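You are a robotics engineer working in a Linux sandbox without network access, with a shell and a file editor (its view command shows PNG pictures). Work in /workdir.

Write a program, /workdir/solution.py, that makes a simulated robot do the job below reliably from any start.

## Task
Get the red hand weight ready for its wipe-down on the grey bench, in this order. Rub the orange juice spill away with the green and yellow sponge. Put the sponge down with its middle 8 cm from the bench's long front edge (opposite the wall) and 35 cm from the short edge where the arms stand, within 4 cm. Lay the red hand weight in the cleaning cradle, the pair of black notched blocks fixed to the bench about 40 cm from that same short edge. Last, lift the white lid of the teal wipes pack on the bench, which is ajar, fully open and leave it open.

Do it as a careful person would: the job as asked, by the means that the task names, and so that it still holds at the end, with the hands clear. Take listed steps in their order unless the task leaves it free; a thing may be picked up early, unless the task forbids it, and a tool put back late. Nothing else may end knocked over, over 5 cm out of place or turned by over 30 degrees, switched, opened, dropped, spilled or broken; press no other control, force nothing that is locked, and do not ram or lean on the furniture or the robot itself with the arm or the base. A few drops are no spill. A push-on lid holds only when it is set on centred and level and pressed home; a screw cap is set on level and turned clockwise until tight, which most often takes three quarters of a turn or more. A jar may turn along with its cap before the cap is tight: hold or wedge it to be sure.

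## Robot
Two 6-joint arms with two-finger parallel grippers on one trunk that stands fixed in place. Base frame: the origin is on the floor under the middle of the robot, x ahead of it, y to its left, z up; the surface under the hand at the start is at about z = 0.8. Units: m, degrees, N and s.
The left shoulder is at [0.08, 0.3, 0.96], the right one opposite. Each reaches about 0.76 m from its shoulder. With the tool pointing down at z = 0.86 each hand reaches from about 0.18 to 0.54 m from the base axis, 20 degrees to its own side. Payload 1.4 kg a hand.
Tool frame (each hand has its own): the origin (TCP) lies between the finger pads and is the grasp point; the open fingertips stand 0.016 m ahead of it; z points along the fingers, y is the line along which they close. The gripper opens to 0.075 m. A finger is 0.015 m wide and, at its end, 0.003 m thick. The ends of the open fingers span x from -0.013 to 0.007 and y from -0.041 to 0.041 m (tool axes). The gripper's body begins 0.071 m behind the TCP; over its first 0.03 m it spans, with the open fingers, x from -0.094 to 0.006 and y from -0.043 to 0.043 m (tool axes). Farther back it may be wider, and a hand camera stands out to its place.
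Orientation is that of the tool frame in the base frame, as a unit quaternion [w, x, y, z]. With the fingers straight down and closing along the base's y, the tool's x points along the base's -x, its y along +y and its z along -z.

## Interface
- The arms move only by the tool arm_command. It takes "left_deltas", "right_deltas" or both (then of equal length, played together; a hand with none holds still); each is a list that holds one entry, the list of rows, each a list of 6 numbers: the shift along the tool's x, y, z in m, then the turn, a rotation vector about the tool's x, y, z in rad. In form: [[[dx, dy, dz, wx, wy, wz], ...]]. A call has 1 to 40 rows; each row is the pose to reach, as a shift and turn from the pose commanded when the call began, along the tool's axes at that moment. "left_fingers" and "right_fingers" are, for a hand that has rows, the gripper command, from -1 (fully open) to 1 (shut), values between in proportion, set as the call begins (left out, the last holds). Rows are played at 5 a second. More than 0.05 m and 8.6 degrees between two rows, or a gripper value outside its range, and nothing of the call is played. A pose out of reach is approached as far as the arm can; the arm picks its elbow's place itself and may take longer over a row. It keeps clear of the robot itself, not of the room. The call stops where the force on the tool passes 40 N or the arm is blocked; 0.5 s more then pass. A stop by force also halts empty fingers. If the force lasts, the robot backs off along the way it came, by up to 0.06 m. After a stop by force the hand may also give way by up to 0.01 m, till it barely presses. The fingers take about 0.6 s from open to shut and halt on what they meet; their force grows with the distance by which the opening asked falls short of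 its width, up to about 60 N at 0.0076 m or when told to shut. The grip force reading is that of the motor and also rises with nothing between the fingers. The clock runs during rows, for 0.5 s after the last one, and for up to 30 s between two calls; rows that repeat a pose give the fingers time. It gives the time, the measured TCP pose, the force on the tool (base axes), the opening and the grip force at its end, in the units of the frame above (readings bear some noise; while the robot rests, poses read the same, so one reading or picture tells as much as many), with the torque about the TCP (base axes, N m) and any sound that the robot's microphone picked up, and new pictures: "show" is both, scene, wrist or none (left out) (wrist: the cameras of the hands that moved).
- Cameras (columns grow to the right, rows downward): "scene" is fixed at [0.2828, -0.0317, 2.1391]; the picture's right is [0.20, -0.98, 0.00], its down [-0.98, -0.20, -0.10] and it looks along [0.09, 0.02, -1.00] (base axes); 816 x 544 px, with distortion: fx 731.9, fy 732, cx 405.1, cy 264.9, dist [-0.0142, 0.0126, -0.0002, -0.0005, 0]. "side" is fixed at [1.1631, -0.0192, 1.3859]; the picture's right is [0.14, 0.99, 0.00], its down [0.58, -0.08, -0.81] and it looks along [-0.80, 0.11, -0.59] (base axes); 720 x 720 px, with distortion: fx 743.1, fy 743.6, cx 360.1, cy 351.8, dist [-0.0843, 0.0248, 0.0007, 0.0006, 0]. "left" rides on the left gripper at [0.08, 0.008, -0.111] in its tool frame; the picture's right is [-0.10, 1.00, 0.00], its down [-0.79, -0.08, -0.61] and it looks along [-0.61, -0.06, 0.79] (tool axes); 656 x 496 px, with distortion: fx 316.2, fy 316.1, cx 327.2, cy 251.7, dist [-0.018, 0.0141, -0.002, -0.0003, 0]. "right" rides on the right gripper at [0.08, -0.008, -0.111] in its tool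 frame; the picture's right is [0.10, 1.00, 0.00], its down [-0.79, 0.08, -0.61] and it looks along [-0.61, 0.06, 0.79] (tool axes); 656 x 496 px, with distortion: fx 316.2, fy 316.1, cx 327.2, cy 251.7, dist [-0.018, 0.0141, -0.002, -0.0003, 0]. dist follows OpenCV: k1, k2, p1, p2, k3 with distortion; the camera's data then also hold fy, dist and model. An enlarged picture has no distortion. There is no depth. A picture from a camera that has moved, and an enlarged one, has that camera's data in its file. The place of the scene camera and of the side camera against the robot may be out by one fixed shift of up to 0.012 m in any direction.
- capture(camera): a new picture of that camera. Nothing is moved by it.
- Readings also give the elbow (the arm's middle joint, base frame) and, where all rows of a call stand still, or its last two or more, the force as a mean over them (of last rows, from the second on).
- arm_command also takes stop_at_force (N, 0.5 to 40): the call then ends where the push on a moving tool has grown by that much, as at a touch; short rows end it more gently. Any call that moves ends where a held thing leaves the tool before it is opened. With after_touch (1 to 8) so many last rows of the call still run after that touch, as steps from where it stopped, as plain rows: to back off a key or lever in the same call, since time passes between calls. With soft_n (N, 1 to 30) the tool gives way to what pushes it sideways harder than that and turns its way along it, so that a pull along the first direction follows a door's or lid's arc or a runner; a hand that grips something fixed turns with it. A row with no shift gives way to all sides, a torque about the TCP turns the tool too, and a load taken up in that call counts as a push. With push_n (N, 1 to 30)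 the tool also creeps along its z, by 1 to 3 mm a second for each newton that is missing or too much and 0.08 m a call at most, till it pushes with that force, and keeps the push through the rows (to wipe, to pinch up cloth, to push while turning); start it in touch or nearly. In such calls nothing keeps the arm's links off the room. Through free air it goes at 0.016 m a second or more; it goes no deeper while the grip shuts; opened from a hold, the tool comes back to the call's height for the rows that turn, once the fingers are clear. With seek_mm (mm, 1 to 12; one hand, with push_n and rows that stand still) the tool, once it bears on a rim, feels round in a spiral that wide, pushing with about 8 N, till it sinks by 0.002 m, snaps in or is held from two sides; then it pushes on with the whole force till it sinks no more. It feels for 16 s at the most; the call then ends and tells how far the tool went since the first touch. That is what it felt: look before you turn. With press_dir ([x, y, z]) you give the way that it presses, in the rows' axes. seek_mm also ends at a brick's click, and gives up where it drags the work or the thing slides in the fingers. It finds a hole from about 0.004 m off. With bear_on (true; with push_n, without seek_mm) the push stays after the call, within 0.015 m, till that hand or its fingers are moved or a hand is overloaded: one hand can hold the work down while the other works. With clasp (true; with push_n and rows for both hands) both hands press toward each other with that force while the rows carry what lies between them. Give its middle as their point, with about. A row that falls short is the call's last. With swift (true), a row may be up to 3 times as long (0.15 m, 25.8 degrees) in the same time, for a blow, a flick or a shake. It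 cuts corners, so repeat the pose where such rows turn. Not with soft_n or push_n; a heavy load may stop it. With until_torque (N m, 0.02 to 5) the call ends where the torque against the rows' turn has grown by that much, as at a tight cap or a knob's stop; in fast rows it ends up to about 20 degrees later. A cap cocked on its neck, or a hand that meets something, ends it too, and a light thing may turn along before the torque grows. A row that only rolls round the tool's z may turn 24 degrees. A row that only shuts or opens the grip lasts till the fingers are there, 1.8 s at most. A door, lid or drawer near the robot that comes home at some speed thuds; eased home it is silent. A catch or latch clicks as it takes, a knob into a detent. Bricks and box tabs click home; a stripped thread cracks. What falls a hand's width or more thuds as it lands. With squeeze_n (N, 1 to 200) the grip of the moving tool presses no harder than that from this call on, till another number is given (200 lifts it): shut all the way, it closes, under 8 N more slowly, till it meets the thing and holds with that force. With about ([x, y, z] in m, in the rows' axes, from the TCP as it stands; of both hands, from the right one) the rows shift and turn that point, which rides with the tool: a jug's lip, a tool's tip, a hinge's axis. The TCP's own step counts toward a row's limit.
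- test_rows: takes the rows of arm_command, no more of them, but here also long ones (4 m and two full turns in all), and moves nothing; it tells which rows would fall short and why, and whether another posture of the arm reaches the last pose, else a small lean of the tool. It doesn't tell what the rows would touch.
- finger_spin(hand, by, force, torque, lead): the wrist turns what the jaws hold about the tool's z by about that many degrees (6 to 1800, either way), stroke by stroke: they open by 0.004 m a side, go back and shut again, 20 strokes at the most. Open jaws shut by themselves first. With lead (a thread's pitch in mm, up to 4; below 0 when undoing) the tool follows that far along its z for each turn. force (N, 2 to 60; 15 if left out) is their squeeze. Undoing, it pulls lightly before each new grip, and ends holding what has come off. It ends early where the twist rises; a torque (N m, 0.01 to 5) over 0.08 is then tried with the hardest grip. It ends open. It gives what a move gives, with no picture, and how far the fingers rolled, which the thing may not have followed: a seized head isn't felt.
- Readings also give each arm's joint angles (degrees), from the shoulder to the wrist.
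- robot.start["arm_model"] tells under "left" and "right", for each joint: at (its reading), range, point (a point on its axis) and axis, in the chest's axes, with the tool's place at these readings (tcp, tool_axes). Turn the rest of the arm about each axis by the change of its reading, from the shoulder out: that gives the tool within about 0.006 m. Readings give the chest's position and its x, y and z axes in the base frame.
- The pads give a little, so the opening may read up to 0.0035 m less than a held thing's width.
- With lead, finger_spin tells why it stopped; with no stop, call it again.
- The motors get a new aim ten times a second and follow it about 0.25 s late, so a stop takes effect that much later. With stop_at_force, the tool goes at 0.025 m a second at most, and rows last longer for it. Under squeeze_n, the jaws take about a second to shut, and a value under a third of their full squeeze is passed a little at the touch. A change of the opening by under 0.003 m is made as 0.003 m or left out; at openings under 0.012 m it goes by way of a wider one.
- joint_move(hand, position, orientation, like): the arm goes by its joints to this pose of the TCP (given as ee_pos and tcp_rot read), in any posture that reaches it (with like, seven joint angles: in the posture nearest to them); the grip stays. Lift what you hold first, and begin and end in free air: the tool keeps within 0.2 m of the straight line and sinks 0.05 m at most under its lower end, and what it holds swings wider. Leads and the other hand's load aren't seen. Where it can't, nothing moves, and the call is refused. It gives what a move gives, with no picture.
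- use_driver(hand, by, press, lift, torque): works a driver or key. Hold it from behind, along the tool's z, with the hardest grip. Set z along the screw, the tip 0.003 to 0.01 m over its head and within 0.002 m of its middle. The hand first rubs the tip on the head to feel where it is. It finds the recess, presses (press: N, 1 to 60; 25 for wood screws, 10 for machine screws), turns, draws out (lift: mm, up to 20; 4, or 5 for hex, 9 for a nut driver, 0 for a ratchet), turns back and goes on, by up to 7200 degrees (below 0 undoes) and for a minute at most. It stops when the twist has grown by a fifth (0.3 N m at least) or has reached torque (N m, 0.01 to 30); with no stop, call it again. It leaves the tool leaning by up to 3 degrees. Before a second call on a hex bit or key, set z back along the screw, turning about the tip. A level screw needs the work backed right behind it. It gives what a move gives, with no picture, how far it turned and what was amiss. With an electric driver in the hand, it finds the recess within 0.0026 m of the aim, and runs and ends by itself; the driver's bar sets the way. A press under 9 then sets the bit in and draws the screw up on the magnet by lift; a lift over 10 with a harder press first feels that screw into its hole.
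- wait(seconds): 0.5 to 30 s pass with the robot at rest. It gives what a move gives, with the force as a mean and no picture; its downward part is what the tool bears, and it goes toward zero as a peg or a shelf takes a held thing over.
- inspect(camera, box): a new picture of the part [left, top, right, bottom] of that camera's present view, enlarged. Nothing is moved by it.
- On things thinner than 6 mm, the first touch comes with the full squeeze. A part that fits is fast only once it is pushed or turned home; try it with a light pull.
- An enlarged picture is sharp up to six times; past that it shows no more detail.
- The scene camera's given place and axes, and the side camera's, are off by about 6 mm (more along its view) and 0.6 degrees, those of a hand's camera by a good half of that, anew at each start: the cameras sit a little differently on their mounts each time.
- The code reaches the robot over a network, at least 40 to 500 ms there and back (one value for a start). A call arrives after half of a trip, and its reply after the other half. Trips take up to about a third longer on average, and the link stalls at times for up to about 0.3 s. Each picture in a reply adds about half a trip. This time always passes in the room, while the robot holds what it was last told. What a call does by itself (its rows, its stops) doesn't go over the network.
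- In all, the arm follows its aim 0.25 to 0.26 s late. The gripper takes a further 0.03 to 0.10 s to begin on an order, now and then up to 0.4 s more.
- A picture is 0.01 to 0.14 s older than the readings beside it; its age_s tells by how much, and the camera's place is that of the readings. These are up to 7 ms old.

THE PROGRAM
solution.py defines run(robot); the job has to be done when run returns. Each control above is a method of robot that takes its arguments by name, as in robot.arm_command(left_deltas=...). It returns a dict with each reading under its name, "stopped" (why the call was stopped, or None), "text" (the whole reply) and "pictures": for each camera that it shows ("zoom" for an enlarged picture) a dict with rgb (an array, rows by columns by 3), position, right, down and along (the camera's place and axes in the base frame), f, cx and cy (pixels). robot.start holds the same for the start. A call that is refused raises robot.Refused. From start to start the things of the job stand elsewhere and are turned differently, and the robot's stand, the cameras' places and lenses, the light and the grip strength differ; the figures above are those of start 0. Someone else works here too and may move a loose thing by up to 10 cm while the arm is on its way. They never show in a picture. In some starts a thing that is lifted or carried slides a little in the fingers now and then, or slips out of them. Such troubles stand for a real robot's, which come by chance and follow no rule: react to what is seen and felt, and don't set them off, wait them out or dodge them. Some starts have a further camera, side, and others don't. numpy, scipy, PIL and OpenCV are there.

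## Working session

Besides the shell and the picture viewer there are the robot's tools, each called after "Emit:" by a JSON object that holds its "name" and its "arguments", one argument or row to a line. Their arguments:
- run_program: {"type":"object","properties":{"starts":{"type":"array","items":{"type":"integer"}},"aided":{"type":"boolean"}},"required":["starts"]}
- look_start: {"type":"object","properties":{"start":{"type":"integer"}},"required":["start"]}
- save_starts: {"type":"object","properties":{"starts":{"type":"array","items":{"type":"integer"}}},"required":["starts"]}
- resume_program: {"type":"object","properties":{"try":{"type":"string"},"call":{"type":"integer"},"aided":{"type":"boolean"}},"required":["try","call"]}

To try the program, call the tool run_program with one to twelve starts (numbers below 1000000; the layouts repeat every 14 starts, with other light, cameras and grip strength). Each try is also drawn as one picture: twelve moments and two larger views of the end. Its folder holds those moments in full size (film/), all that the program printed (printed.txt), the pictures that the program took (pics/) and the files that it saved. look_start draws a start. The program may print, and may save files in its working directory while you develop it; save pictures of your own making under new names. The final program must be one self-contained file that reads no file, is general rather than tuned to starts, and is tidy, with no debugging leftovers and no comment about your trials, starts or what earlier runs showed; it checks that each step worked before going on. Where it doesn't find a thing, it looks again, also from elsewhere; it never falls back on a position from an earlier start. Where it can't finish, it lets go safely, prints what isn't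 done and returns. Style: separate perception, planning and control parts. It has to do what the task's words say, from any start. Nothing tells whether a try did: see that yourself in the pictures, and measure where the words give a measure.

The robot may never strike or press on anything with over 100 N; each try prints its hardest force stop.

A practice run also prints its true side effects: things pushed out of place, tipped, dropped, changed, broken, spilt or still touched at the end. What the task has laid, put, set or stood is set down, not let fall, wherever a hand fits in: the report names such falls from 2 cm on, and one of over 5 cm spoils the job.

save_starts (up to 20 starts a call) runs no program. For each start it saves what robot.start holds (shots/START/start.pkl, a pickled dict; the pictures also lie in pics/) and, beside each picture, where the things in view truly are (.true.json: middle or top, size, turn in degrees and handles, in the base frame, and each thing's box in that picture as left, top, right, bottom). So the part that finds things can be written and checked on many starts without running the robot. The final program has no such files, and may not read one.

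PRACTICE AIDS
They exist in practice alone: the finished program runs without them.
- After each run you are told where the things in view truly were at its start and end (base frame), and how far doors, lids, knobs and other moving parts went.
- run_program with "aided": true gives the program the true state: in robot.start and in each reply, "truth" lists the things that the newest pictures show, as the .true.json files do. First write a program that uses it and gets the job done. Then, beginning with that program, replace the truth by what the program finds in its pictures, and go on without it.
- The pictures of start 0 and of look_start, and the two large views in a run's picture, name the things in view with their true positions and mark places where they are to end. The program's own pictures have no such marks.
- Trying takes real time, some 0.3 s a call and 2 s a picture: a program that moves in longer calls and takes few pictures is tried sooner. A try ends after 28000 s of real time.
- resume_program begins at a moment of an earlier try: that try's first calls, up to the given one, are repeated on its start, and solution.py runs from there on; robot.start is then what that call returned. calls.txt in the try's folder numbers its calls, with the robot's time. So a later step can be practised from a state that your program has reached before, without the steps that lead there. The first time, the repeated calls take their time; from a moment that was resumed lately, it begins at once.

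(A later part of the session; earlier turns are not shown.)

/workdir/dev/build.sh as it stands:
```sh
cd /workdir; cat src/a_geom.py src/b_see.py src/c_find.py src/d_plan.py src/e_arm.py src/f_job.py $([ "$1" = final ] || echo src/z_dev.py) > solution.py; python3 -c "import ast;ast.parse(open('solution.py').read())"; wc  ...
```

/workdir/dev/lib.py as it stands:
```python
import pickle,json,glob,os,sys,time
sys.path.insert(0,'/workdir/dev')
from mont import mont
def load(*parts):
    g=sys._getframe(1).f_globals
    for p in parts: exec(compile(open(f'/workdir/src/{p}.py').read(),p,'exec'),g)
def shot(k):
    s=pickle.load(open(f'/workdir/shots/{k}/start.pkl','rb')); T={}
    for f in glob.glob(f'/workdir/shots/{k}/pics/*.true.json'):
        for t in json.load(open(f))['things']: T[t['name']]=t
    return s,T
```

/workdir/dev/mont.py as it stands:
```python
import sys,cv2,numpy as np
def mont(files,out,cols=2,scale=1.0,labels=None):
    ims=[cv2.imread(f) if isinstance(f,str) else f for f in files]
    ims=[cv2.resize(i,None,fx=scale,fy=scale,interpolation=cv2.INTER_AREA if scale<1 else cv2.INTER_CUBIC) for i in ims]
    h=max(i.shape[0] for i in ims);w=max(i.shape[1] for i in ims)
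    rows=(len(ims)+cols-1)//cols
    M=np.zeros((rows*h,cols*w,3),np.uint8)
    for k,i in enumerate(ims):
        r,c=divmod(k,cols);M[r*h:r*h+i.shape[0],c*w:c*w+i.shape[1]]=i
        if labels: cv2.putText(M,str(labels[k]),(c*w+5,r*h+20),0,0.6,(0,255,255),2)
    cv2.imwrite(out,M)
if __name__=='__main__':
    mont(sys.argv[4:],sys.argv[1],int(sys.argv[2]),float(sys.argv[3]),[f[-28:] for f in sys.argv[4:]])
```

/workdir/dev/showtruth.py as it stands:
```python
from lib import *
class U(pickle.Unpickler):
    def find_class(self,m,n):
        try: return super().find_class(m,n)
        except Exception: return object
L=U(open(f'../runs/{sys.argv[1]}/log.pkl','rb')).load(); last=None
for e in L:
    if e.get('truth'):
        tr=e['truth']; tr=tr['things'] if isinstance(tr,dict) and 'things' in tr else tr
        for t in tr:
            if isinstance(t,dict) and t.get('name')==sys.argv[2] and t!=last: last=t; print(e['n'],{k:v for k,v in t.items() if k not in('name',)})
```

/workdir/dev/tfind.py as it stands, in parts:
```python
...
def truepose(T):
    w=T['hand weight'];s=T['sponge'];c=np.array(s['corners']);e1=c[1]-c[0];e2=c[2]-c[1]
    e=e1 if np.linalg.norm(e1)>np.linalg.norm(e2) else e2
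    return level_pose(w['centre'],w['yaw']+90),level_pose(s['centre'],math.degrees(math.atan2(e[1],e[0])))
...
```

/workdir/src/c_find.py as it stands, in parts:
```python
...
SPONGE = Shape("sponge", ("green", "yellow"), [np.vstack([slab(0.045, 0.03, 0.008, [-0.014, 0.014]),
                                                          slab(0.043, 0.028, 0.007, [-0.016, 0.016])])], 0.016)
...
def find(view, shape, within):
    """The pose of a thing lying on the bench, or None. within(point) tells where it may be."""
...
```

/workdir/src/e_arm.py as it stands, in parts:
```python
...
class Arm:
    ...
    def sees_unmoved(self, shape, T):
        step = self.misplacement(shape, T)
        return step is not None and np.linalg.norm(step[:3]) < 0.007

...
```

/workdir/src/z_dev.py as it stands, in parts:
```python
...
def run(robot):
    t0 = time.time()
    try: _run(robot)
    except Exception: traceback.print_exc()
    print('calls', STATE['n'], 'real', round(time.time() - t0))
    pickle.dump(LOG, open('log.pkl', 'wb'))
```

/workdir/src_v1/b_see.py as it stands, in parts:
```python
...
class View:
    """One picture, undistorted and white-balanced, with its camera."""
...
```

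```bash
cd /workdir/dev; python3 - <<'E'
from lib import *
load('a_geom','b_see','c_find','d_plan')
from tfind import truepose
for k in sorted(map(int,os.listdir('../shots'))):
    s,T=shot(k); W,S=truepose(T); o=f'{k}'
    for cam in ('scene','side'):
        if cam in s['pictures']:
            X=find(View(s['pictures'][cam]),SPONGE,lambda p:0.2<p[0]<0.9 and -0.3<p[1]<0.45)
            o+=f' {cam} '+('None' if X is None else f'{((X-S)[:3,3]*1000).round()}')
    print(o)
E
```

```text
0 scene [-8. 15.  0.] side [-2. -5.  0.]
1 scene [ 4. 11.  0.] side [ 3. -3.  0.]
2 scene [-15.   5.   0.] side [5. 2. 0.]
3 scene [-7.  2.  0.] side [-2.  5.  0.]
4 scene [14.  7.  0.] side [-11.  12.   0.]
5 scene [1. 7. 0.] side [-12.   0.   0.]
6 scene [  2. -17.   0.] side [1. 1. 0.]
7 scene [6. 2. 0.] side [ 9. -2.  0.]
8 scene [-8. -8.  0.] side [-8.  8.  0.]
9 scene [-11.  13.   0.] side [-5. -5.  0.]
10 scene [7. 4. 0.] side [ 8. -6.  0.]
11 scene [-2.  0.  0.] side [-1. -6.  0.]
12 scene [24. -5.  0.] side [-1. 11.  0.]
13 scene [ 3. -2.  0.] side [8. 6. 0.]
14 scene [-3.  2.  0.] side [-24.   7.   0.]
15 scene [-0. -9.  0.] side [-11.  -2.   0.]
16 scene [ 9. 24.  0.] side [-8.  7.  0.]
17 scene [2. 1. 0.] side [ 6. -4.  0.]
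18 scene [-3.  5.  0.] side [3. 1. 0.]
19 scene [-5. 22.  0.] side [-20.  12.   0.]
```

Emit:
{"name": "resume_program", "arguments": {
  "try": "018_start9",
  "call": 20,
  "aided": true
}}

```text
start 9: the program ran to its end; ended at 48 s after 0 calls; force stops 0; side effects: sponge tipped; sponge was laid on the spill, not wiped over it; picture: runs/019_start9/film.png
truly, at the start (base frame, m): sponge middle [0.386, 0.164, 0.816]; cleaning bench top top [0.98, -0.14, 0.8], turned 90.0 degrees; hand weight middle [0.42, 0.05, 0.826], turned 90.0 degrees; right cleaning cradle top [0.68, -0.16, 0.804], turned 90.0 degrees; bench wipes pack lid middle [0.437, -0.145, 0.873], turned to 30.0 degrees (shut 0.0, open 150.0); paper cup middle [0.36, -0.43, 0.856], turned 90.0 degrees; dial middle [0.48, -0.43, 0.848], turned to 0.0 degrees (shut 0.0, open 355.0); wet wipe middle [0.43, -0.145, 0.834], its own corners [[0.448, -0.065, 0.833], [0.412, -0.065, 0.834], [0.412, -0.225, 0.834], [0.448, -0.225, 0.833]], 39% lying open; wipes pack middle [0.43, -0.145, 0.823], turned 180.0 degrees; kitchen timer middle [0.48, -0.43, 0.817], turned -180.0 degrees; kitchen scale tare button middle [0.745, -0.314, 0.819], slid to -0.0 (shut 0.0, open 0.002); right bench drawer middle [0.577, 0.07, 0.66], slid to 0.0 (shut 0.0, open 0.36); kitchen scale middle [0.8, -0.4, 0.809], turned 180.0 degrees
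truly, at the end (base frame, m): sponge middle [0.391, 0.164, 0.833]; cleaning bench top top [0.98, -0.14, 0.8], turned 90.0 degrees; hand weight middle [0.42, 0.05, 0.826], turned 90.0 degrees; right cleaning cradle top [0.68, -0.16, 0.804], turned 90.0 degrees; bench wipes pack lid middle [0.437, -0.145, 0.873], turned to 30.0 degrees (shut 0.0, open 150.0); paper cup middle [0.36, -0.43, 0.856], turned 90.0 degrees; wet wipe middle [0.43, -0.145, 0.834], its own corners [[0.448, -0.065, 0.833], [0.412, -0.065, 0.834], [0.412, -0.225, 0.834], [0.448, -0.225, 0.833]], 39% lying open; dial middle [0.48, -0.43, 0.848], turned to 0.0 degrees (shut 0.0, open 355.0); wipes pack middle [0.43, -0.145, 0.823], turned 180.0 degrees; kitchen timer middle [0.48, -0.43, 0.817], turned -180.0 degrees
truly, parts that move: bench wipes pack lid turns from 0 (shut) to 150 (open) degrees: 30 at the start, 30 to 30 on the way, 30 at the end; dial turns from 0 (shut) to 355 (open) degrees: 0 at the start, 0 to 0 on the way, 0 at the end; kitchen scale tare button slides from 0 (shut) to 2 (open) mm: -0 at the start, -0 to -0 on the way, -0 at the end; right bench drawer slides from 0 (shut) to 360 (open) mm: 0 at the start, 0 to 0 on the way, 0 at the end
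Traceback (most recent call last):
  File "solution.py", line 1531, in run
    try: _run(robot)
         ~~~~^^^^^^^
  File "solution.py", line 1464, in run
    Job(robot).run()
    ~~~^^^^^^^
  File "solution.py", line 1189, in __init__
    self.left, self.right = Arm(self.link, "left"), Arm(self.link, "right")
                            ~~~^^^^^^^^^^^^^^^^^^^
  File "solution.py", line 1000, in __init__
    self.mount, self.mount_contrast = find_mount(View(link.robot.start["pictures"][side]), self.pose, self.width)
                                                      ~~~~~~~~~~~~~~~~~~~~~~~~~~~~^^^^^^
KeyError: 'left'
calls 0 real 0
```

```bash
cd /workdir; python3 - <<'E'
s=open('src/z_dev.py').read()
s=s.replace("""    t0 = time.time()
""","""    t0 = time.time()
    if 'left' not in robot.start.get('pictures', {}):
        pics = {}
        for cam in ('scene', 'side', 'left', 'right'):
            try: pics.update(robot.capture(camera=cam)['pictures'])
            except robot.Refused: pass
        robot.start['pictures'] = pics
""")
open('src/z_dev.py','w').write(s)
E
sh dev/build.sh
```

```text
1540 solution.py
```

Emit:
{"name": "resume_program", "arguments": {
  "try": "018_start9",
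  "call": 20,
  "aided": true
}}

```text
start 9: the program ran to its end; ended at 222 s after 89 calls; force stops 0; side effects: none; picture: runs/020_start9/film.png
truly, at the start (base frame, m): sponge middle [0.386, 0.164, 0.816]; cleaning bench top top [0.98, -0.14, 0.8], turned 90.0 degrees; hand weight middle [0.42, 0.05, 0.826], turned 90.0 degrees; right cleaning cradle top [0.68, -0.16, 0.804], turned 90.0 degrees; bench wipes pack lid middle [0.437, -0.145, 0.873], turned to 30.0 degrees (shut 0.0, open 150.0); paper cup middle [0.36, -0.43, 0.856], turned 90.0 degrees; dial middle [0.48, -0.43, 0.848], turned to 0.0 degrees (shut 0.0, open 355.0); wet wipe middle [0.43, -0.145, 0.834], its own corners [[0.448, -0.065, 0.833], [0.412, -0.065, 0.834], [0.412, -0.225, 0.834], [0.448, -0.225, 0.833]], 39% lying open; wipes pack middle [0.43, -0.145, 0.823], turned 180.0 degrees; kitchen timer middle [0.48, -0.43, 0.817], turned -180.0 degrees; kitchen scale tare button middle [0.745, -0.314, 0.819], slid to -0.0 (shut 0.0, open 0.002); right bench drawer middle [0.577, 0.07, 0.66], slid to 0.0 (shut 0.0, open 0.36); kitchen scale middle [0.8, -0.4, 0.809], turned 180.0 degrees
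truly, at the end (base frame, m): sponge middle [0.635, 0.152, 0.816]; cleaning bench top top [0.98, -0.14, 0.8], turned 90.0 degrees; hand weight middle [0.68, -0.166, 0.832], turned 180.0 degrees; right cleaning cradle top [0.68, -0.16, 0.804], turned 90.0 degrees; bench wipes pack lid middle [0.505, -0.145, 0.865], turned to 150.0 degrees (shut 0.0, open 150.0); paper cup middle [0.36, -0.43, 0.856], turned 90.0 degrees; wet wipe middle [0.433, -0.145, 0.834], its own corners [[0.452, -0.065, 0.833], [0.416, -0.065, 0.834], [0.414, -0.225, 0.834], [0.45, -0.225, 0.833]], 40% lying open; dial middle [0.48, -0.43, 0.848], turned to 0.0 degrees (shut 0.0, open 355.0); wipes pack middle [0.433, -0.145, 0.823], turned 180.0 degrees; kitchen timer middle [0.48, -0.43, 0.817], turned -180.0 degrees
truly, parts that move: bench wipes pack lid turns from 0 (shut) to 150 (open) degrees: 30 at the start, 30 to 150 on the way, 150 at the end; dial turns from 0 (shut) to 355 (open) degrees: 0 at the start, 0 to 0 on the way, 0 at the end; kitchen scale tare button slides from 0 (shut) to 2 (open) mm: -0 at the start, -0 to -0 on the way, -0 at the end; right bench drawer slides from 0 (shut) to 360 (open) mm: 0 at the start, 0 to 0 on the way, 0 at the end; middle bench drawer slides from 0 (shut) to 360 (open) mm: 0 at the start, 0 to 0 on the way, 0 at the end
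.1  0.3]
   [38] slide p [0.633 0.121 0.817] F [-12.7, 1.1, 4.5] w 0.0374 g 7.4 off [-2.  -0.3 -5.7] [-0.5  1.2  0.1]
   [39] slide p [0.621 0.132 0.817] F [-8.5, 0.0, 4.1] w 0.0374 g 7.3 off [-0.3  1.  -6.2] [-0.7  0.9  0.1]
   [41] look_for_spill clean
   [42] check_landed p [0.602 0.176 0.82 ] F [-8.3, 2.8, 3.0] w 0.0374 g 6.9 off [ 1.6 -2.2 -3.3] [-0.8  0.2 -0.2] q [-14.  48.  77.  16.   0.  -2.]
   [47] survey sponge T([0.629, 0.166, 0.816] yaw 164) weight T([0.41, 0.06, 0.826] yaw 180) pack T([0.421, -0.139, 0.8] yaw 90) cradle T([0.676, -0.153, 0.8] yaw 90) goal [0.618 0.174]
   [48] look_for_spill clean
[48|152s] cradle_weight
[48|152s] bring_weight right .
   [52] misplacement (array([-13.2,  10.2,   4.5]), array([-0.5, -3. ,  0.7])) tips [[29.5, -19.2, 97.5], [29.5, 39.3, 84.7]]
   [52] sight err [-13.2  10.2   4.5] [-0.5 -3.   0.7] mount [  73.2   -2.  -102.8] bias [0. 0. 0. 0. 0. 0.]
   [55] misplacement (array([-1.1,  1.8, -1.5]), array([-0.3, -0.1,  0.1])) tips [[7.8, -21.5, 51.2], [7.7, 37.1, 38.9]]
   [55] sight err [-14.3  12.    3. ] [-0.8 -3.1  0.9] mount [  72.7   -2.1 -102.4] bias [-0.2  0.   0.  -0.1 -0.3 -0.1]
   [55] approach Plan(0.79 t10 l12) q [39. 53. 63. 50. -5. 42.] tilt 16
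   [59] grasp p [0.41  0.059 0.828] F [-2.2, -0.8, 2.0] w 0.0285 g 55.5 off [ 0.1 -0.3 -0.1] [0.2 0.2 0.2]
   [60] check_landed p [ 0.676 -0.156  0.832] F [-3.3, 0.3, 0.8] w 0.0285 g 56.3 off [ 0.4 -1.9  0.3] [ 0.5 -0.4  0. ] q [ 15.  63.  55.  24.  -1. -76.]
   [61] measure_overhang -0.004293734204326327
   [66] survey sponge T([0.629, 0.166, 0.816] yaw 164) weight T([0.677, -0.16, 0.826] yaw 90) pack T([0.421, -0.139, 0.8] yaw 90) cradle T([0.676, -0.153, 0.8] yaw 90) goal [0.618 0.174]
   [67] look_for_spill clean
[67|192s] open_lid
   [71] misplacement (array([ 9.6, -5.6, -4. ]), array([ 0.1,  0.7, -0.2])) tips [[-2.2, 94.5, 98.8], [-2.2, 94.5, 98.8]]
   [71] sight err [-4.7  6.5 -1.1] [-0.7 -2.4  0.6] mount [  72.7   -2.1 -102.4] bias [0. 0. 0. 0. 0. 0.]
   [74] misplacement (array([ 1.2, -1.7, -0.9]), array([0. , 0. , 0.1])) tips [[-0.5, 92.9, 97.2], [-0.5, 92.9, 97.2]]
   [74] sight err [-3.5  4.8 -2. ] [-0.7 -2.4  0.8] mount [  72.7   -2.1 -102.4] bias [ 0.4  0.  -0.4  0.5  0.6  0.2]
   [83] survey sponge T([0.629, 0.166, 0.816] yaw 164) weight T([0.677, -0.16, 0.826] yaw 90) pack T([0.424, -0.139, 0.8] yaw 90) cradle T([0.676, -0.153, 0.8] yaw 90) goal [0.618 0.174]
   [84] look_for_spill clean
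   [85] measure_lid 150.0
All done.
calls 85 real 315
```

```bash
cd /workdir; head -45 runs/020_start9/printed.txt | cut -c1-260; cd dev; python3 showtruth.py 020_start9 sponge | cut -c1-200; python3 showreg.py 020_start9 $(grep -oP '\[\K\d+(?=\] misplacement)' ../runs/020_start9/printed.txt | head -6) >/dev/null
```

```text
   [1] survey sponge T([0.379, 0.179, 0.833] yaw 50) weight T([0.41, 0.06, 0.826] yaw 180) pack T([0.421, -0.139, 0.8] yaw 90) cradle T([0.676, -0.153, 0.8] yaw 90) goal [0.618 0.174]
   [1] look_for_spill (array([0.078, 0.091]), array([0.597, 0.051]))
[1|48s] use_sponge
   [5] misplacement (array([-9.7, 11.5, -9.9]), array([-1. , -1.6, -0.2])) tips [[19.2, 126.0, 3.1], [-51.7, 125.2, 26.6]]
   [5] sight err [-9.7 11.5 -9.9] [-1.  -1.6 -0.2] mount [  79.9    9.  -107.4] bias [0. 0. 0. 0. 0. 0.]
   [9] misplacement (array([-1.2,  1.3,  2.1]), array([-0.1,  0.6, -0.2])) tips [[29.9, 79.8, 23.2], [-40.8, 79.4, 47.3]]
   [9] sight err [-10.9  12.8  -7.7] [-1.1 -1.  -0.4] mount [  79.9    9.  -107.4] bias [ 0.4  0.6 -0.3  0.   0.5  0. ]
   [9] approach Plan(0.93 t0.0 l0.0) q [-25.  28.  92.  46.  -2.  -4.] tilt 15
   [16] survey sponge T([0.344, 0.208, 0.816] yaw 51) weight T([0.41, 0.06, 0.826] yaw 180) pack T([0.421, -0.139, 0.8] yaw 90) cradle T([0.676, -0.153, 0.8] yaw 90) goal [0.618 0.174]
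   [16] look_for_spill (array([0.078, 0.091]), array([0.597, 0.051]))
[16|78s] use_sponge
   [20] misplacement (array([ 3.7,  7.5, -6.1]), array([0.3, 0.4, 0.8])) tips [[-72.5, 40.6, 75.0], [-72.8, -34.1, 75.0]]
   [20] sight err [ -7.1  20.3 -13.8] [-0.7 -0.5  0.3] mount [  79.9    9.  -107.4] bias [0. 0. 0. 0. 0. 0.]
   [24] misplacement (array([-1.4, -2.1,  3.2]), array([ 0.6, -0. , -0.2])) tips [[-43.7, 38.9, 40.5], [-43.5, -35.8, 39.7]]
   [24] sight err [ -8.5  18.2 -10.6] [-0.1 -0.5  0.2] mount [  79.9    9.  -107.4] bias [ 0.8  0.5  0.  -0.6  0.6  0.5]
   [24] approach Plan(0.39 t0.0 l0.0) q [-37.  16. 124.  39. -40. -87.] tilt 40
   [28] misplacement (array([-0.2,  0.4,  1.8]), array([ 0.4, -0.5, -0.1])) tips [[-33.6, 39.3, 26.3], [-33.6, -35.4, 25.8]]
   [28] sight err [-8.7 18.6 -8.8] [ 0.3 -1.   0.1] mount [  79.9    9.  -107.4] bias [ 0.7  0.5 -0.3 -0.6  1.   0.4]
   [31] misplacement (array([-0.5, -1. ,  3.8]), array([ 0.9, -0.4, -0.6])) tips [[-4.8, 35.6, -5.3], [-4.9, -39.1, -4.5]]
   STOP 34 stopped in row 3 (left hand): the held thing left the tool; the commanded pose is now the measured one
   [35] grasp p [0.334 0.196 0.823] F [-0.8, 0.6, 0.4] w 0.0374 g 7.2 off [ 1.6  1.7 -0.2] [ 0.5 -0.3  0.2]
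[35|110s] wipe left 4
   [36] check_landed p [0.629 0.128 0.817] F [-10.3, 2.1, 3.6] w 0.0374 g 7.0 off [ 1.2  1.6 -6.3] [-1.   0.4 -0.3] q [-15.  61.  54.  28.  15.  16.]
   [37] slide p [0.627 0.126 0.816] F [-12.6, 0.3, 3.9] w 0.0374 g 7.4 off [-0.6 -0.7 -6.6] [-0.7  1.1  0.3]
   [38] slide p [0.633 0.121 0.817] F [-12.7, 1.1, 4.5] w 0.0374 g 7.4 off [-2.  -0.3 -5.7] [-0.5  1.2  0.1]
   [39] slide p [0.621 0.132 0.817] F [-8.5, 0.0, 4.1] w 0.0374 g 7.3 off [-0.3  1.  -6.2] [-0.7  0.9  0.1]
   [41] look_for_spill clean
   [42] check_landed p [0.602 0.176 0.82 ] F [-8.3, 2.8, 3.0] w 0.0374 g 6.9 off [ 1.6 -2.2 -3.3] [-0.8  0.2 -0.2] q [-14.  48.  77.  16.   0.  -2.]
   [47] survey sponge T([0.629, 0.166, 0.816] yaw 164) weight T([0.41, 0.06, 0.826] yaw 180) pack T([0.421, -0.139, 0.8] yaw 90) cradle T([0.676, -0.153, 0.8] yaw 90) goal [0.618 0.174]
   [48] look_for_spill clean
[48|152s] cradle_weight
[48|152s] bring_weight right .
   [52] misplacement (array([-13.2,  10.2,   4.5]), array([-0.5, -3. ,  0.7])) tips [[29.5, -19.2, 97.5], [29.5, 39.3, 84.7]]
   [52] sight err [-13.2  10.2   4.5] [-0.5 -3.   0.7] mount [  73.2   -2.  -102.8] bias [0. 0. 0. 0. 0. 0.]
   [55] misplacement (array([-1.1,  1.8, -1.5]), array([-0.3, -0.1,  0.1])) tips [[7.8, -21.5, 51.2], [7.7, 37.1, 38.9]]
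   [55] sight err [-14.3  12.    3. ] [-0.8 -3.1  0.9] mount [  72.7   -2.1 -102.4] bias [-0.2  0.   0.  -0.1 -0.3 -0.1]
   [55] approach Plan(0.79 t10 l12) q [39. 53. 63. 50. -5. 42.] tilt 16
   [59] grasp p [0.41  0.059 0.828] F [-2.2, -0.8, 2.0] w 0.0285 g 55.5 off [ 0.1 -0.3 -0.1] [0.2 0.2 0.2]
   [60] check_landed p [ 0.676 -0.156  0.832] F [-3.3, 0.3, 0.8] w 0.0285 g 56.3 off [ 0.4 -1.9  0.3] [ 0.5 -0.4  0. ] q [ 15.  63.  55.  24.  -1. -76.]
   [61] measure_overhang -0.004293734204326327
   [66] survey sponge T([0.629, 0.166, 0.816] yaw 164) weight T([0.677, -0.16, 0.826] yaw 90) pack T([0.421, -0.139, 0.8] yaw 90) cradle T([0.676, -0.153, 0.8] yaw 90) goal [0.618 0.174]
   [67] look_for_spill clean
[67|192s] open_lid
   [71] misplacement (array([ 9.6, -5.6, -4. ]), array([ 0.1,  0.7, -0.2])) tips [[-2.2, 94.5, 98.8], [-2.2, 94.5, 98.8]]
   [71] sight err [-4.7  6.5 -1.1] [-0.7 -2.4  0.6] mount [  72.7   -2.1 -102.4] bias [0. 0. 0. 0. 0. 0.]
1 {'centre': [0.391, 0.164, 0.833], 'corners': [[0.35, 0.138, 0.814], [0.373, 0.119, 0.852], [0.433, 0.19, 0.851], [0.409, 0.209, 0.813]], 'top_z': 0.865}
13 {'centre': [0.356, 0.194, 0.816], 'corners': [[0.304, 0.179, 0.803], [0.35, 0.14, 0.817], [0.408, 0.209, 0.829], [0.362, 0.247, 0.817]], 'top_z': 0.832}
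34 {'centre': [0.355, 0.195, 0.817], 'corners': [[0.305, 0.183, 0.806], [0.351, 0.144, 0.806], [0.407, 0.209, 0.804], [0.361, 0.249, 0.829]], 'top_z': 0.833}
35 {'centre': [0.355, 0.195, 0.817], 'corners': [[0.306, 0.184, 0.806], [0.351, 0.144, 0.806], [0.407, 0.209, 0.804], [0.361, 0.249, 0.829]], 'top_z': 0.833}
36 {'centre': [0.657, 0.094, 0.817], 'corners': [[0.605, 0.097, 0.805], [0.671, 0.041, 0.805], [0.711, 0.088, 0.829], [0.644, 0.143, 0.804]], 'top_z': 0.834}
37 {'centre': [0.653, 0.088, 0.817], 'corners': [[0.602, 0.091, 0.806], [0.667, 0.036, 0.807], [0.708, 0.083, 0.829], [0.638, 0.136, 0.818]], 'top_z': 0.835}
38 {'centre': [0.659, 0.084, 0.817], 'corners': [[0.607, 0.087, 0.806], [0.672, 0.031, 0.807], [0.713, 0.079, 0.829], [0.643, 0.132, 0.818]], 'top_z': 0.835}
39 {'centre': [0.647, 0.095, 0.817], 'corners': [[0.596, 0.098, 0.806], [0.661, 0.042, 0.807], [0.702, 0.09, 0.829], [0.632, 0.143, 0.818]], 'top_z': 0.835}
40 {'centre': [0.632, 0.153, 0.853], 'corners': [[0.583, 0.134, 0.844], [0.665, 0.111, 0.842], [0.683, 0.171, 0.865], [0.601, 0.194, 0.842]], 'top_z': 0.872}
42 {'centre': [0.634, 0.154, 0.817], 'corners': [[0.586, 0.135, 0.807], [0.668, 0.112, 0.805], [0.686, 0.171, 0.829], [0.603, 0.194, 0.806]], 'top_z': 0.835}
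43 {'centre': [0.635, 0.153, 0.817], 'corners': [[0.587, 0.134, 0.808], [0.669, 0.111, 0.805], [0.686, 0.171, 0.829], [0.604, 0.193, 0.807]], 'top_z': 0.836}
44 {'centre': [0.635, 0.152, 0.816], 'corners': [[0.584, 0.136, 0.803], [0.67, 0.111, 0.803], [0.686, 0.169, 0.803], [0.6, 0.194, 0.803]], 'top_z': 0.832}
45 {'centre': [0.635, 0.152, 0.816], 'corners': [[0.584, 0.136, 0.817], [0.67, 0.111, 0.803], [0.686, 0.169, 0.803], [0.6, 0.194, 0.829]], 'top_z': 0.832}
```

View /tmp/r.png

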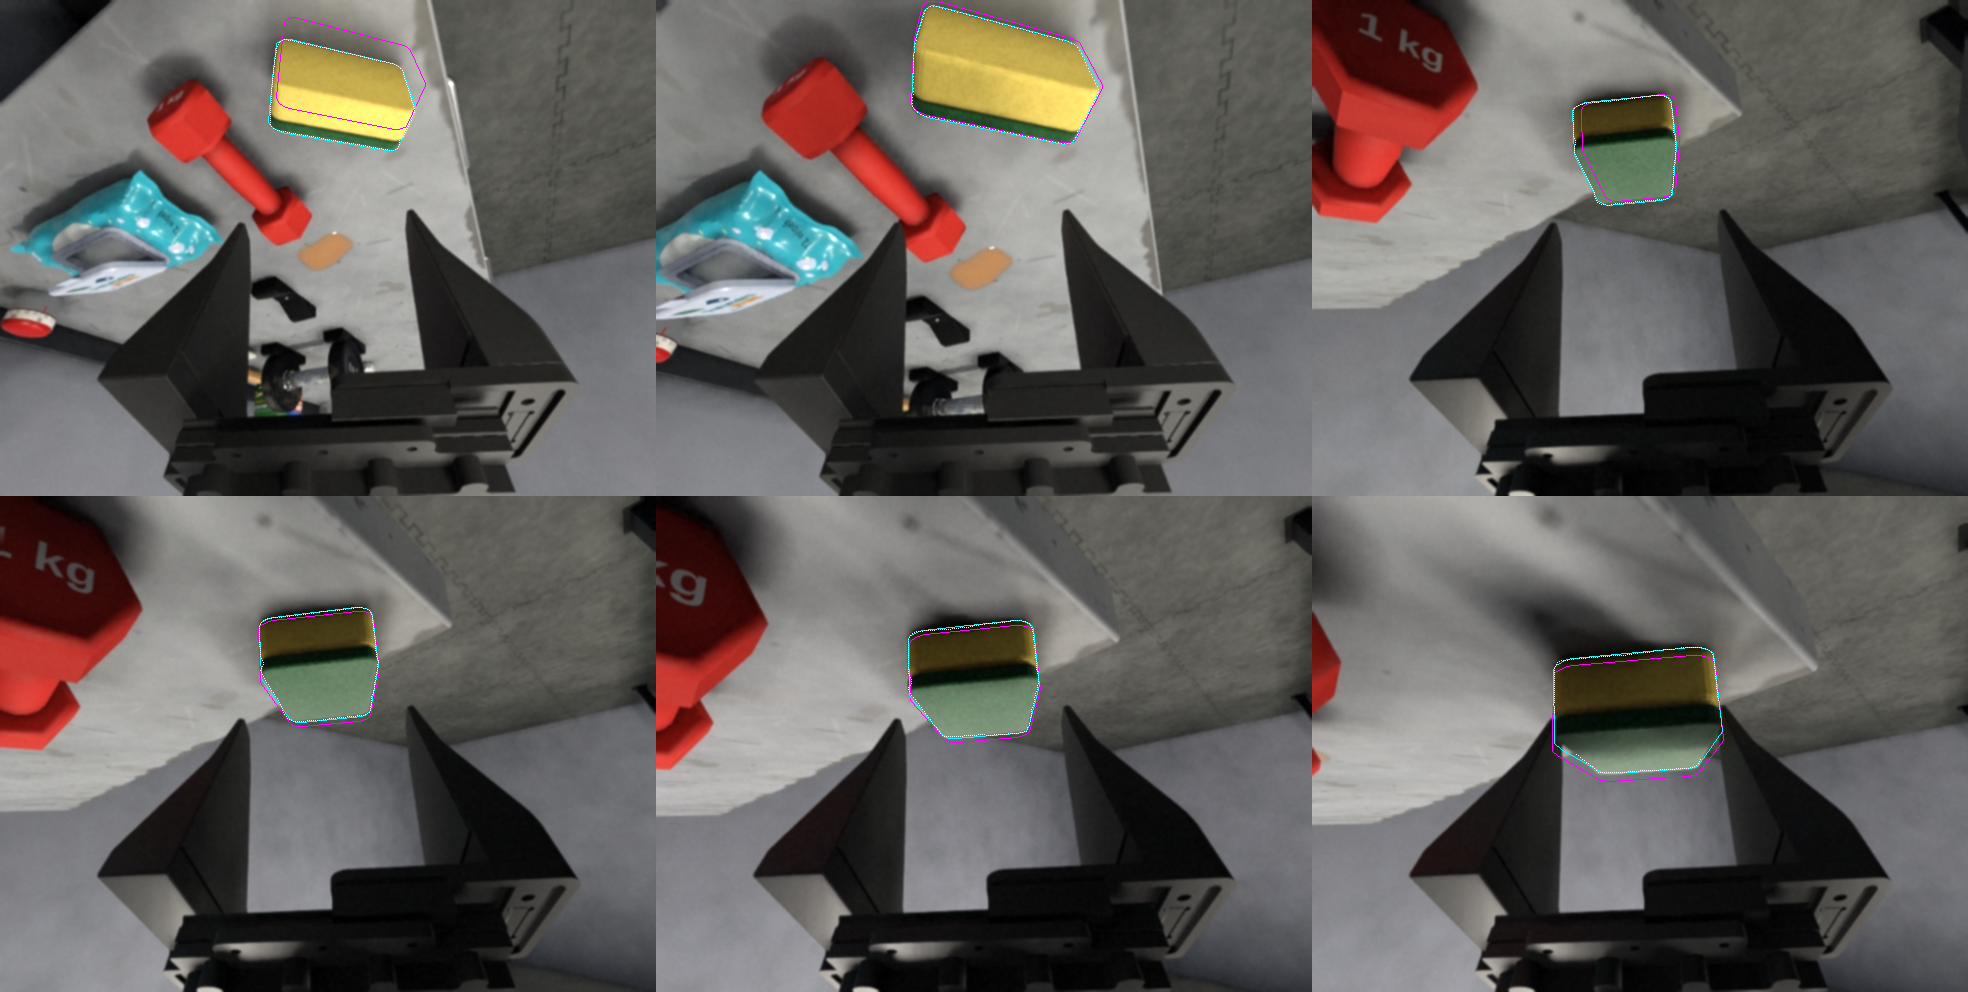

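```bash
cd /workdir; sed -i 's/return step is not None and np.linalg.norm(step\[:3\]) < 0.007/return step is not None and np.linalg.norm(step[:3]) < 0.009/' src/e_arm.py; sh dev/build.sh
```

```text
1540 solution.py
```

Emit:
{"name": "run_program", "arguments": {
  "starts": [14,15,16,17,18,19,20,21,22,23,24,25],
  "aided": true
}}

```text
start 14: the program ran to its end; ended at 135 s after 71 calls; force stops 0; side effects: none; picture: runs/021_start14/film.png
truly, at the start (base frame, m): sponge middle [0.564, 0.278, 0.816]; cleaning bench top top [0.98, -0.04, 0.8], turned 90.0 degrees; hand weight middle [0.441, 0.162, 0.826], turned -100.0 degrees; right cleaning cradle top [0.68, -0.06, 0.804], turned 90.0 degrees; bench wipes pack lid middle [0.437, -0.045, 0.873], turned to 30.0 degrees (shut 0.0, open 150.0); dial middle [0.48, -0.33, 0.848], turned to 0.0 degrees (shut 0.0, open 355.0); kitchen timer middle [0.48, -0.33, 0.817], turned -180.0 degrees; paper cup middle [0.36, -0.33, 0.856], turned 90.0 degrees; wet wipe middle [0.43, -0.045, 0.834], its own corners [[0.448, 0.035, 0.833], [0.412, 0.035, 0.834], [0.412, -0.125, 0.834], [0.448, -0.125, 0.833]], 39% lying open; kitchen scale tare button middle [0.745, -0.214, 0.819], slid to -0.0 (shut 0.0, open 0.002); wipes pack middle [0.43, -0.045, 0.823], turned 180.0 degrees; kitchen scale middle [0.8, -0.3, 0.809], turned 180.0 degrees; right bench drawer middle [0.577, 0.17, 0.66], slid to 0.0 (shut 0.0, open 0.36)
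truly, at the end (base frame, m): sponge middle [0.631, 0.25, 0.816]; cleaning bench top top [0.98, -0.04, 0.8], turned 90.0 degrees; hand weight middle [0.68, -0.059, 0.832], turned 0.0 degrees; right cleaning cradle top [0.68, -0.06, 0.804], turned 90.0 degrees; bench wipes pack lid middle [0.504, -0.045, 0.865], turned to 150.0 degrees (shut 0.0, open 150.0); paper cup middle [0.36, -0.33, 0.856], turned 90.0 degrees; dial middle [0.48, -0.33, 0.848], turned to 0.0 degrees (shut 0.0, open 355.0); kitchen timer middle [0.48, -0.33, 0.817], turned -180.0 degrees; wet wipe middle [0.431, -0.045, 0.834], its own corners [[0.449, 0.035, 0.833], [0.413, 0.035, 0.834], [0.413, -0.125, 0.834], [0.449, -0.125, 0.833]], 39% lying open; wipes pack middle [0.431, -0.045, 0.823], turned -180.0 degrees
truly, parts that move: bench wipes pack lid turns from 0 (shut) to 150 (open) degrees: 30 at the start, 30 to 150 on the way, 150 at the end; dial turns from 0 (shut) to 355 (open) degrees: 0 at the start, 0 to 0 on the way, 0 at the end; kitchen scale tare button slides from 0 (shut) to 2 (open) mm: -0 at the start, -0 to -0 on the way, -0 at the end; right bench drawer slides from 0 (shut) to 360 (open) mm: 0 at the start, 0 to 0 on the way, 0 at the end
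.2 off [ 3.5 -5.4 -0.7] [-1.  -0.7 -0.7]
   [25] look_for_spill clean
   [26] check_landed p [0.614 0.26  0.824] F [5.4, -0.7, 4.7] w 0.0376 g 7.4 off [ 0.5 -0.   1.4] [-0.   0.  -0.1] q [-5. 51. 68. 30.  1.  1.]
   [31] survey sponge T([0.628, 0.251, 0.816] yaw 174) weight T([0.438, 0.162, 0.826] yaw 170) pack T([0.428, -0.046, 0.8] yaw 90) cradle T([0.677, -0.059, 0.8] yaw 90) goal [0.626 0.259]
   [32] look_for_spill clean
[32|67s] cradle_weight
[32|67s] bring_weight right .
   [36] misplacement (array([-14.4,   3.7,   4. ]), array([ 1.8, -0.6, -0.2])) tips [[50.1, -18.0, 82.5], [50.2, 39.0, 63.4]]
   [36] sight err [-14.4   3.7   4. ] [ 1.8 -0.6 -0.2] mount [  82.6   -7.7 -113.8] bias [0. 0. 0. 0. 0. 0.]
   [39] misplacement (array([ 0.1, -0.3,  0.2]), array([0.1, 0.1, 0.2])) tips [[25.5, -15.9, 44.9], [25.8, 41.1, 26.1]]
   [39] sight err [-14.4   3.3   4.2] [ 1.9 -0.6 -0.1] mount [  82.6   -7.7 -113.8] bias [ 0.   0.2 -0.5  0.   0.  -0.3]
   [39] approach Plan(0.64 t35 l18) q [53. 61. 54. 35. 24. 61.] tilt 39
   [42] grasp p [0.437 0.161 0.827] F [-1.4, 0.1, 2.3] w 0.029 g 60.2 off [ 0.6 -0.5 -0.1] [0.1 0.1 0.2]
   [43] check_landed p [ 0.675 -0.064  0.833] F [4.7, 1.2, 0.6] w 0.029 g 59.8 off [-0.5 -3.5  1.5] [-0.2  0.4 -0. ] q [ 19.  65.  52.  17. -21. -76.]
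   [44] measure_overhang -0.01337070063608525
   [45] check_landed p [ 0.673 -0.049  0.831] F [0.9, -0.6, -0.6] w 0.029 g 60.5 off [-3.  -1.7  0. ] [-0.3  1.   0. ] q [ 20.  67.  50.  18. -20. -75.]
   [46] measure_overhang 0.0012196241070794034
   [51] survey sponge T([0.628, 0.251, 0.816] yaw 174) weight T([0.68, -0.057, 0.826] yaw 91) pack T([0.428, -0.047, 0.8] yaw 90) cradle T([0.677, -0.059, 0.8] yaw 90) goal [0.626 0.259]
   [52] look_for_spill clean
[52|109s] open_lid
   [56] misplacement (array([13.7,  0.4, -5.5]), array([ 0. ,  0.1, -0.8])) tips [[-1.7, 93.9, 94.3], [-1.7, 93.9, 94.3]]
   [56] sight err [-0.7  3.7 -1.3] [ 2.  -0.5 -0.9] mount [  82.6   -7.7 -113.8] bias [0. 0. 0. 0. 0. 0.]
   [59] misplacement (array([-0. , -0.4, -0.9]), array([ 0.3, -0. ,  0.6])) tips [[-1.6, 93.6, 95.9], [-1.6, 93.6, 95.9]]
   [59] sight err [-0.7  3.3 -2.2] [ 2.3 -0.5 -0.3] mount [  82.6   -7.7 -113.8] bias [0.2 0.  0.  0.2 0.4 0.1]
   [69] survey sponge T([0.628, 0.251, 0.816] yaw 173) weight T([0.68, -0.057, 0.826] yaw 91) pack T([0.428, -0.046, 0.8] yaw 90) cradle T([0.677, -0.059, 0.8] yaw 90) goal [0.626 0.259]
   [70] look_for_spill clean
   [71] measure_lid 150.0
All done.
calls 71 real 329

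start 15: the program ran to its end; ended at 136 s after 73 calls; force stops 0; side effects: none; picture: runs/021_start15/film.png
truly, at the start (base frame, m): sponge middle [0.555, 0.287, 0.816]; hand weight middle [0.352, 0.177, 0.826], turned 151.0 degrees; right cleaning cradle top [0.68, -0.06, 0.804], turned 90.0 degrees; bench wipes pack lid middle [0.437, -0.045, 0.873], turned to 30.0 degrees (shut 0.0, open 150.0); dial middle [0.48, -0.33, 0.848], turned to 0.8 degrees (shut 0.0, open 355.0); kitchen timer middle [0.48, -0.33, 0.817], turned -180.0 degrees; paper cup middle [0.36, -0.33, 0.856], turned 90.0 degrees; wet wipe middle [0.43, -0.045, 0.834], its own corners [[0.448, 0.035, 0.833], [0.412, 0.035, 0.834], [0.412, -0.125, 0.834], [0.448, -0.125, 0.833]], 39% lying open; wipes pack middle [0.43, -0.045, 0.823], turned 180.0 degrees; kitchen scale tare button middle [0.745, -0.214, 0.819], slid to -0.0 (shut 0.0, open 0.002); kitchen scale middle [0.8, -0.3, 0.809], turned 180.0 degrees
truly, at the end (base frame, m): sponge middle [0.629, 0.26, 0.816]; hand weight middle [0.678, -0.053, 0.833], turned 179.0 degrees; right cleaning cradle top [0.68, -0.06, 0.804], turned 90.0 degrees; bench wipes pack lid middle [0.509, -0.045, 0.865], turned to 150.0 degrees (shut 0.0, open 150.0); paper cup middle [0.36, -0.33, 0.856], turned 90.0 degrees; dial middle [0.48, -0.33, 0.848], turned to 0.8 degrees (shut 0.0, open 355.0); kitchen timer middle [0.48, -0.33, 0.817], turned -180.0 degrees; wet wipe middle [0.436, -0.044, 0.834], its own corners [[0.455, 0.035, 0.833], [0.419, 0.036, 0.834], [0.417, -0.124, 0.834], [0.453, -0.125, 0.833]], 40% lying open; wipes pack middle [0.437, -0.044, 0.823], turned 179.0 degrees
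truly, parts that move: bench wipes pack lid turns from 0 (shut) to 150 (open) degrees: 30 at the start, 30 to 150 on the way, 150 at the end; dial turns from 0 (shut) to 355 (open) degrees: 0.8 at the start, 0.8 to 0.8 on the way, 0.8 at the end; kitchen scale tare button slides from 0 (shut) to 2 (open) mm: -0 at the start, -0 to -0 on the way, -0 at the end; right bench drawer slides from 0 (shut) to 360 (open) mm: 0 at the start, 0 to 0 on the way, 0 at the end; middle bench drawer slides from 0 (shut) to 360 (open) mm: 0 at the start, 0 to 0 on the way, 0 at the end
]
   [23] slide p [0.611 0.212 0.822] F [6.0, -3.1, 4.0] w 0.0374 g 7.1 off [ 1.6 -4.6 -1.3] [-0.  -0.3 -0.1]
   [24] slide p [0.581 0.216 0.822] F [4.6, -3.5, 2.6] w 0.0374 g 7.2 off [ 2.  -3.5 -1.1] [-0.2 -0.1 -0.3]
   [26] look_for_spill clean
   [27] check_landed p [0.616 0.251 0.824] F [-0.2, -0.6, 3.6] w 0.0374 g 7.0 off [ 0.4 -1.2  0.9] [ 0.2 -0.3  0.1] q [-3. 54. 62. 37.  1. -1.]
   [32] survey sponge T([0.628, 0.25, 0.816] yaw 176) weight T([0.351, 0.167, 0.826] yaw 61) pack T([0.429, -0.056, 0.8] yaw 90) cradle T([0.678, -0.071, 0.8] yaw 90) goal [0.629 0.251]
   [33] look_for_spill clean
[33|66s] cradle_weight
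[33|66s] bring_weight right .
   [37] misplacement (array([  3. , -27.2,  -7.2]), array([-3.2, -0. ,  2.1])) tips [[-50.5, 24.2, 77.3], [-49.8, -34.5, 64.5]]
   [37] sight err [  3.  -27.2  -7.2] [-3.2 -0.   2.1] mount [  77.9   -7.7 -111.4] bias [0. 0. 0. 0. 0. 0.]
   [41] misplacement (array([-0.2,  1.7, -3.1]), array([-0.4, -0.3,  0.3])) tips [[-24.4, 21.3, 43.3], [-24.5, -37.5, 30.9]]
   [41] sight err [  2.7 -25.5 -10.3] [-3.6 -0.3  2.3] mount [  77.9   -7.7 -111.4] bias [-0.   0.   0.  -0.4  0.4  0. ]
   [41] approach Plan(0.80 t35 l12) q [ 55.  49.  74.  19. -14.   5.] tilt 37
   [44] grasp p [0.348 0.168 0.827] F [1.5, 0.5, 1.3] w 0.0289 g 59.3 off [-2.2  2.1 -0.3] [ 0.1  0.3 -0.2]
   [45] check_landed p [ 0.68  -0.071  0.831] F [-3.1, -0.8, -2.2] w 0.0289 g 59.8 off [ 2.3  0.8 -0.3] [-0.2 -0.8 -0.2] q [ 20.  63.  54.  16. -23. -68.]
   [46] measure_overhang 0.00570563743625261
   [51] survey sponge T([0.628, 0.25, 0.816] yaw 176) weight T([0.681, -0.067, 0.826] yaw 90) pack T([0.429, -0.056, 0.8] yaw 90) cradle T([0.678, -0.071, 0.8] yaw 90) goal [0.629 0.251]
   [52] look_for_spill clean
[52|104s] open_lid
   [56] misplacement (array([ 8.6, -0.5, -3.7]), array([-0.7,  0.6,  1.4])) tips [[1.0, 96.0, 94.0], [1.0, 96.0, 94.0]]
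   [56] sight err [ 11.3 -26.  -14. ] [-4.3  0.3  3.7] mount [  77.9   -7.7 -111.4] bias [0. 0. 0. 0. 0. 0.]
   [60] misplacement (array([-0. , -0. ,  0.8]), array([0. , 0.3, 0.2])) tips [[0.1, 93.7, 98.4], [0.1, 93.7, 98.4]]
   [60] sight err [ 11.3 -26.  -13.2] [-4.3  0.7  3.9] mount [  77.9   -7.7 -111.4] bias [-0.1  0.  -0.   0.   0.6  0. ]
   [71] survey sponge T([0.628, 0.25, 0.816] yaw 176) weight T([0.681, -0.067, 0.826] yaw 90) pack T([0.436, -0.056, 0.8] yaw 89) cradle T([0.678, -0.071, 0.8] yaw 90) goal [0.629 0.251]
   [72] look_for_spill clean
   [73] measure_lid 150.0
All done.
calls 73 real 322

start 16: the program ran to its end; ended at 237 s after 95 calls; force stops 0; side effects: none; picture: runs/021_start16/film.png
truly, at the start (base frame, m): sponge middle [0.639, 0.237, 0.816]; hand weight middle [0.447, 0.115, 0.826], turned 2.0 degrees; right cleaning cradle top [0.73, -0.11, 0.804], turned 90.0 degrees; bench wipes pack lid middle [0.487, -0.095, 0.873], turned to 30.0 degrees (shut 0.0, open 150.0); paper cup middle [0.41, -0.38, 0.856], turned 90.0 degrees; dial middle [0.53, -0.38, 0.848], turned to 0.0 degrees (shut 0.0, open 355.0); kitchen timer middle [0.53, -0.38, 0.817], turned -180.0 degrees; wet wipe middle [0.48, -0.095, 0.834], its own corners [[0.498, -0.015, 0.833], [0.462, -0.015, 0.834], [0.462, -0.175, 0.834], [0.498, -0.175, 0.833]], 39% lying open; wipes pack middle [0.48, -0.095, 0.823], turned 180.0 degrees; right bench drawer middle [0.627, 0.12, 0.66], slid to 0.0 (shut 0.0, open 0.36)
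truly, at the end (base frame, m): sponge middle [0.684, 0.22, 0.816]; hand weight middle [0.729, -0.112, 0.833], turned 0.0 degrees; right cleaning cradle top [0.73, -0.11, 0.804], turned 90.0 degrees; bench wipes pack lid middle [0.556, -0.095, 0.865], turned to 150.0 degrees (shut 0.0, open 150.0); paper cup middle [0.41, -0.38, 0.856], turned 90.0 degrees; dial middle [0.53, -0.38, 0.848], turned to 0.0 degrees (shut 0.0, open 355.0); kitchen timer middle [0.53, -0.38, 0.817], turned -180.0 degrees; wet wipe middle [0.483, -0.095, 0.834], its own corners [[0.502, -0.015, 0.833], [0.466, -0.015, 0.834], [0.465, -0.175, 0.834], [0.501, -0.175, 0.833]], 39% lying open; wipes pack middle [0.483, -0.095, 0.823], turned 180.0 degrees
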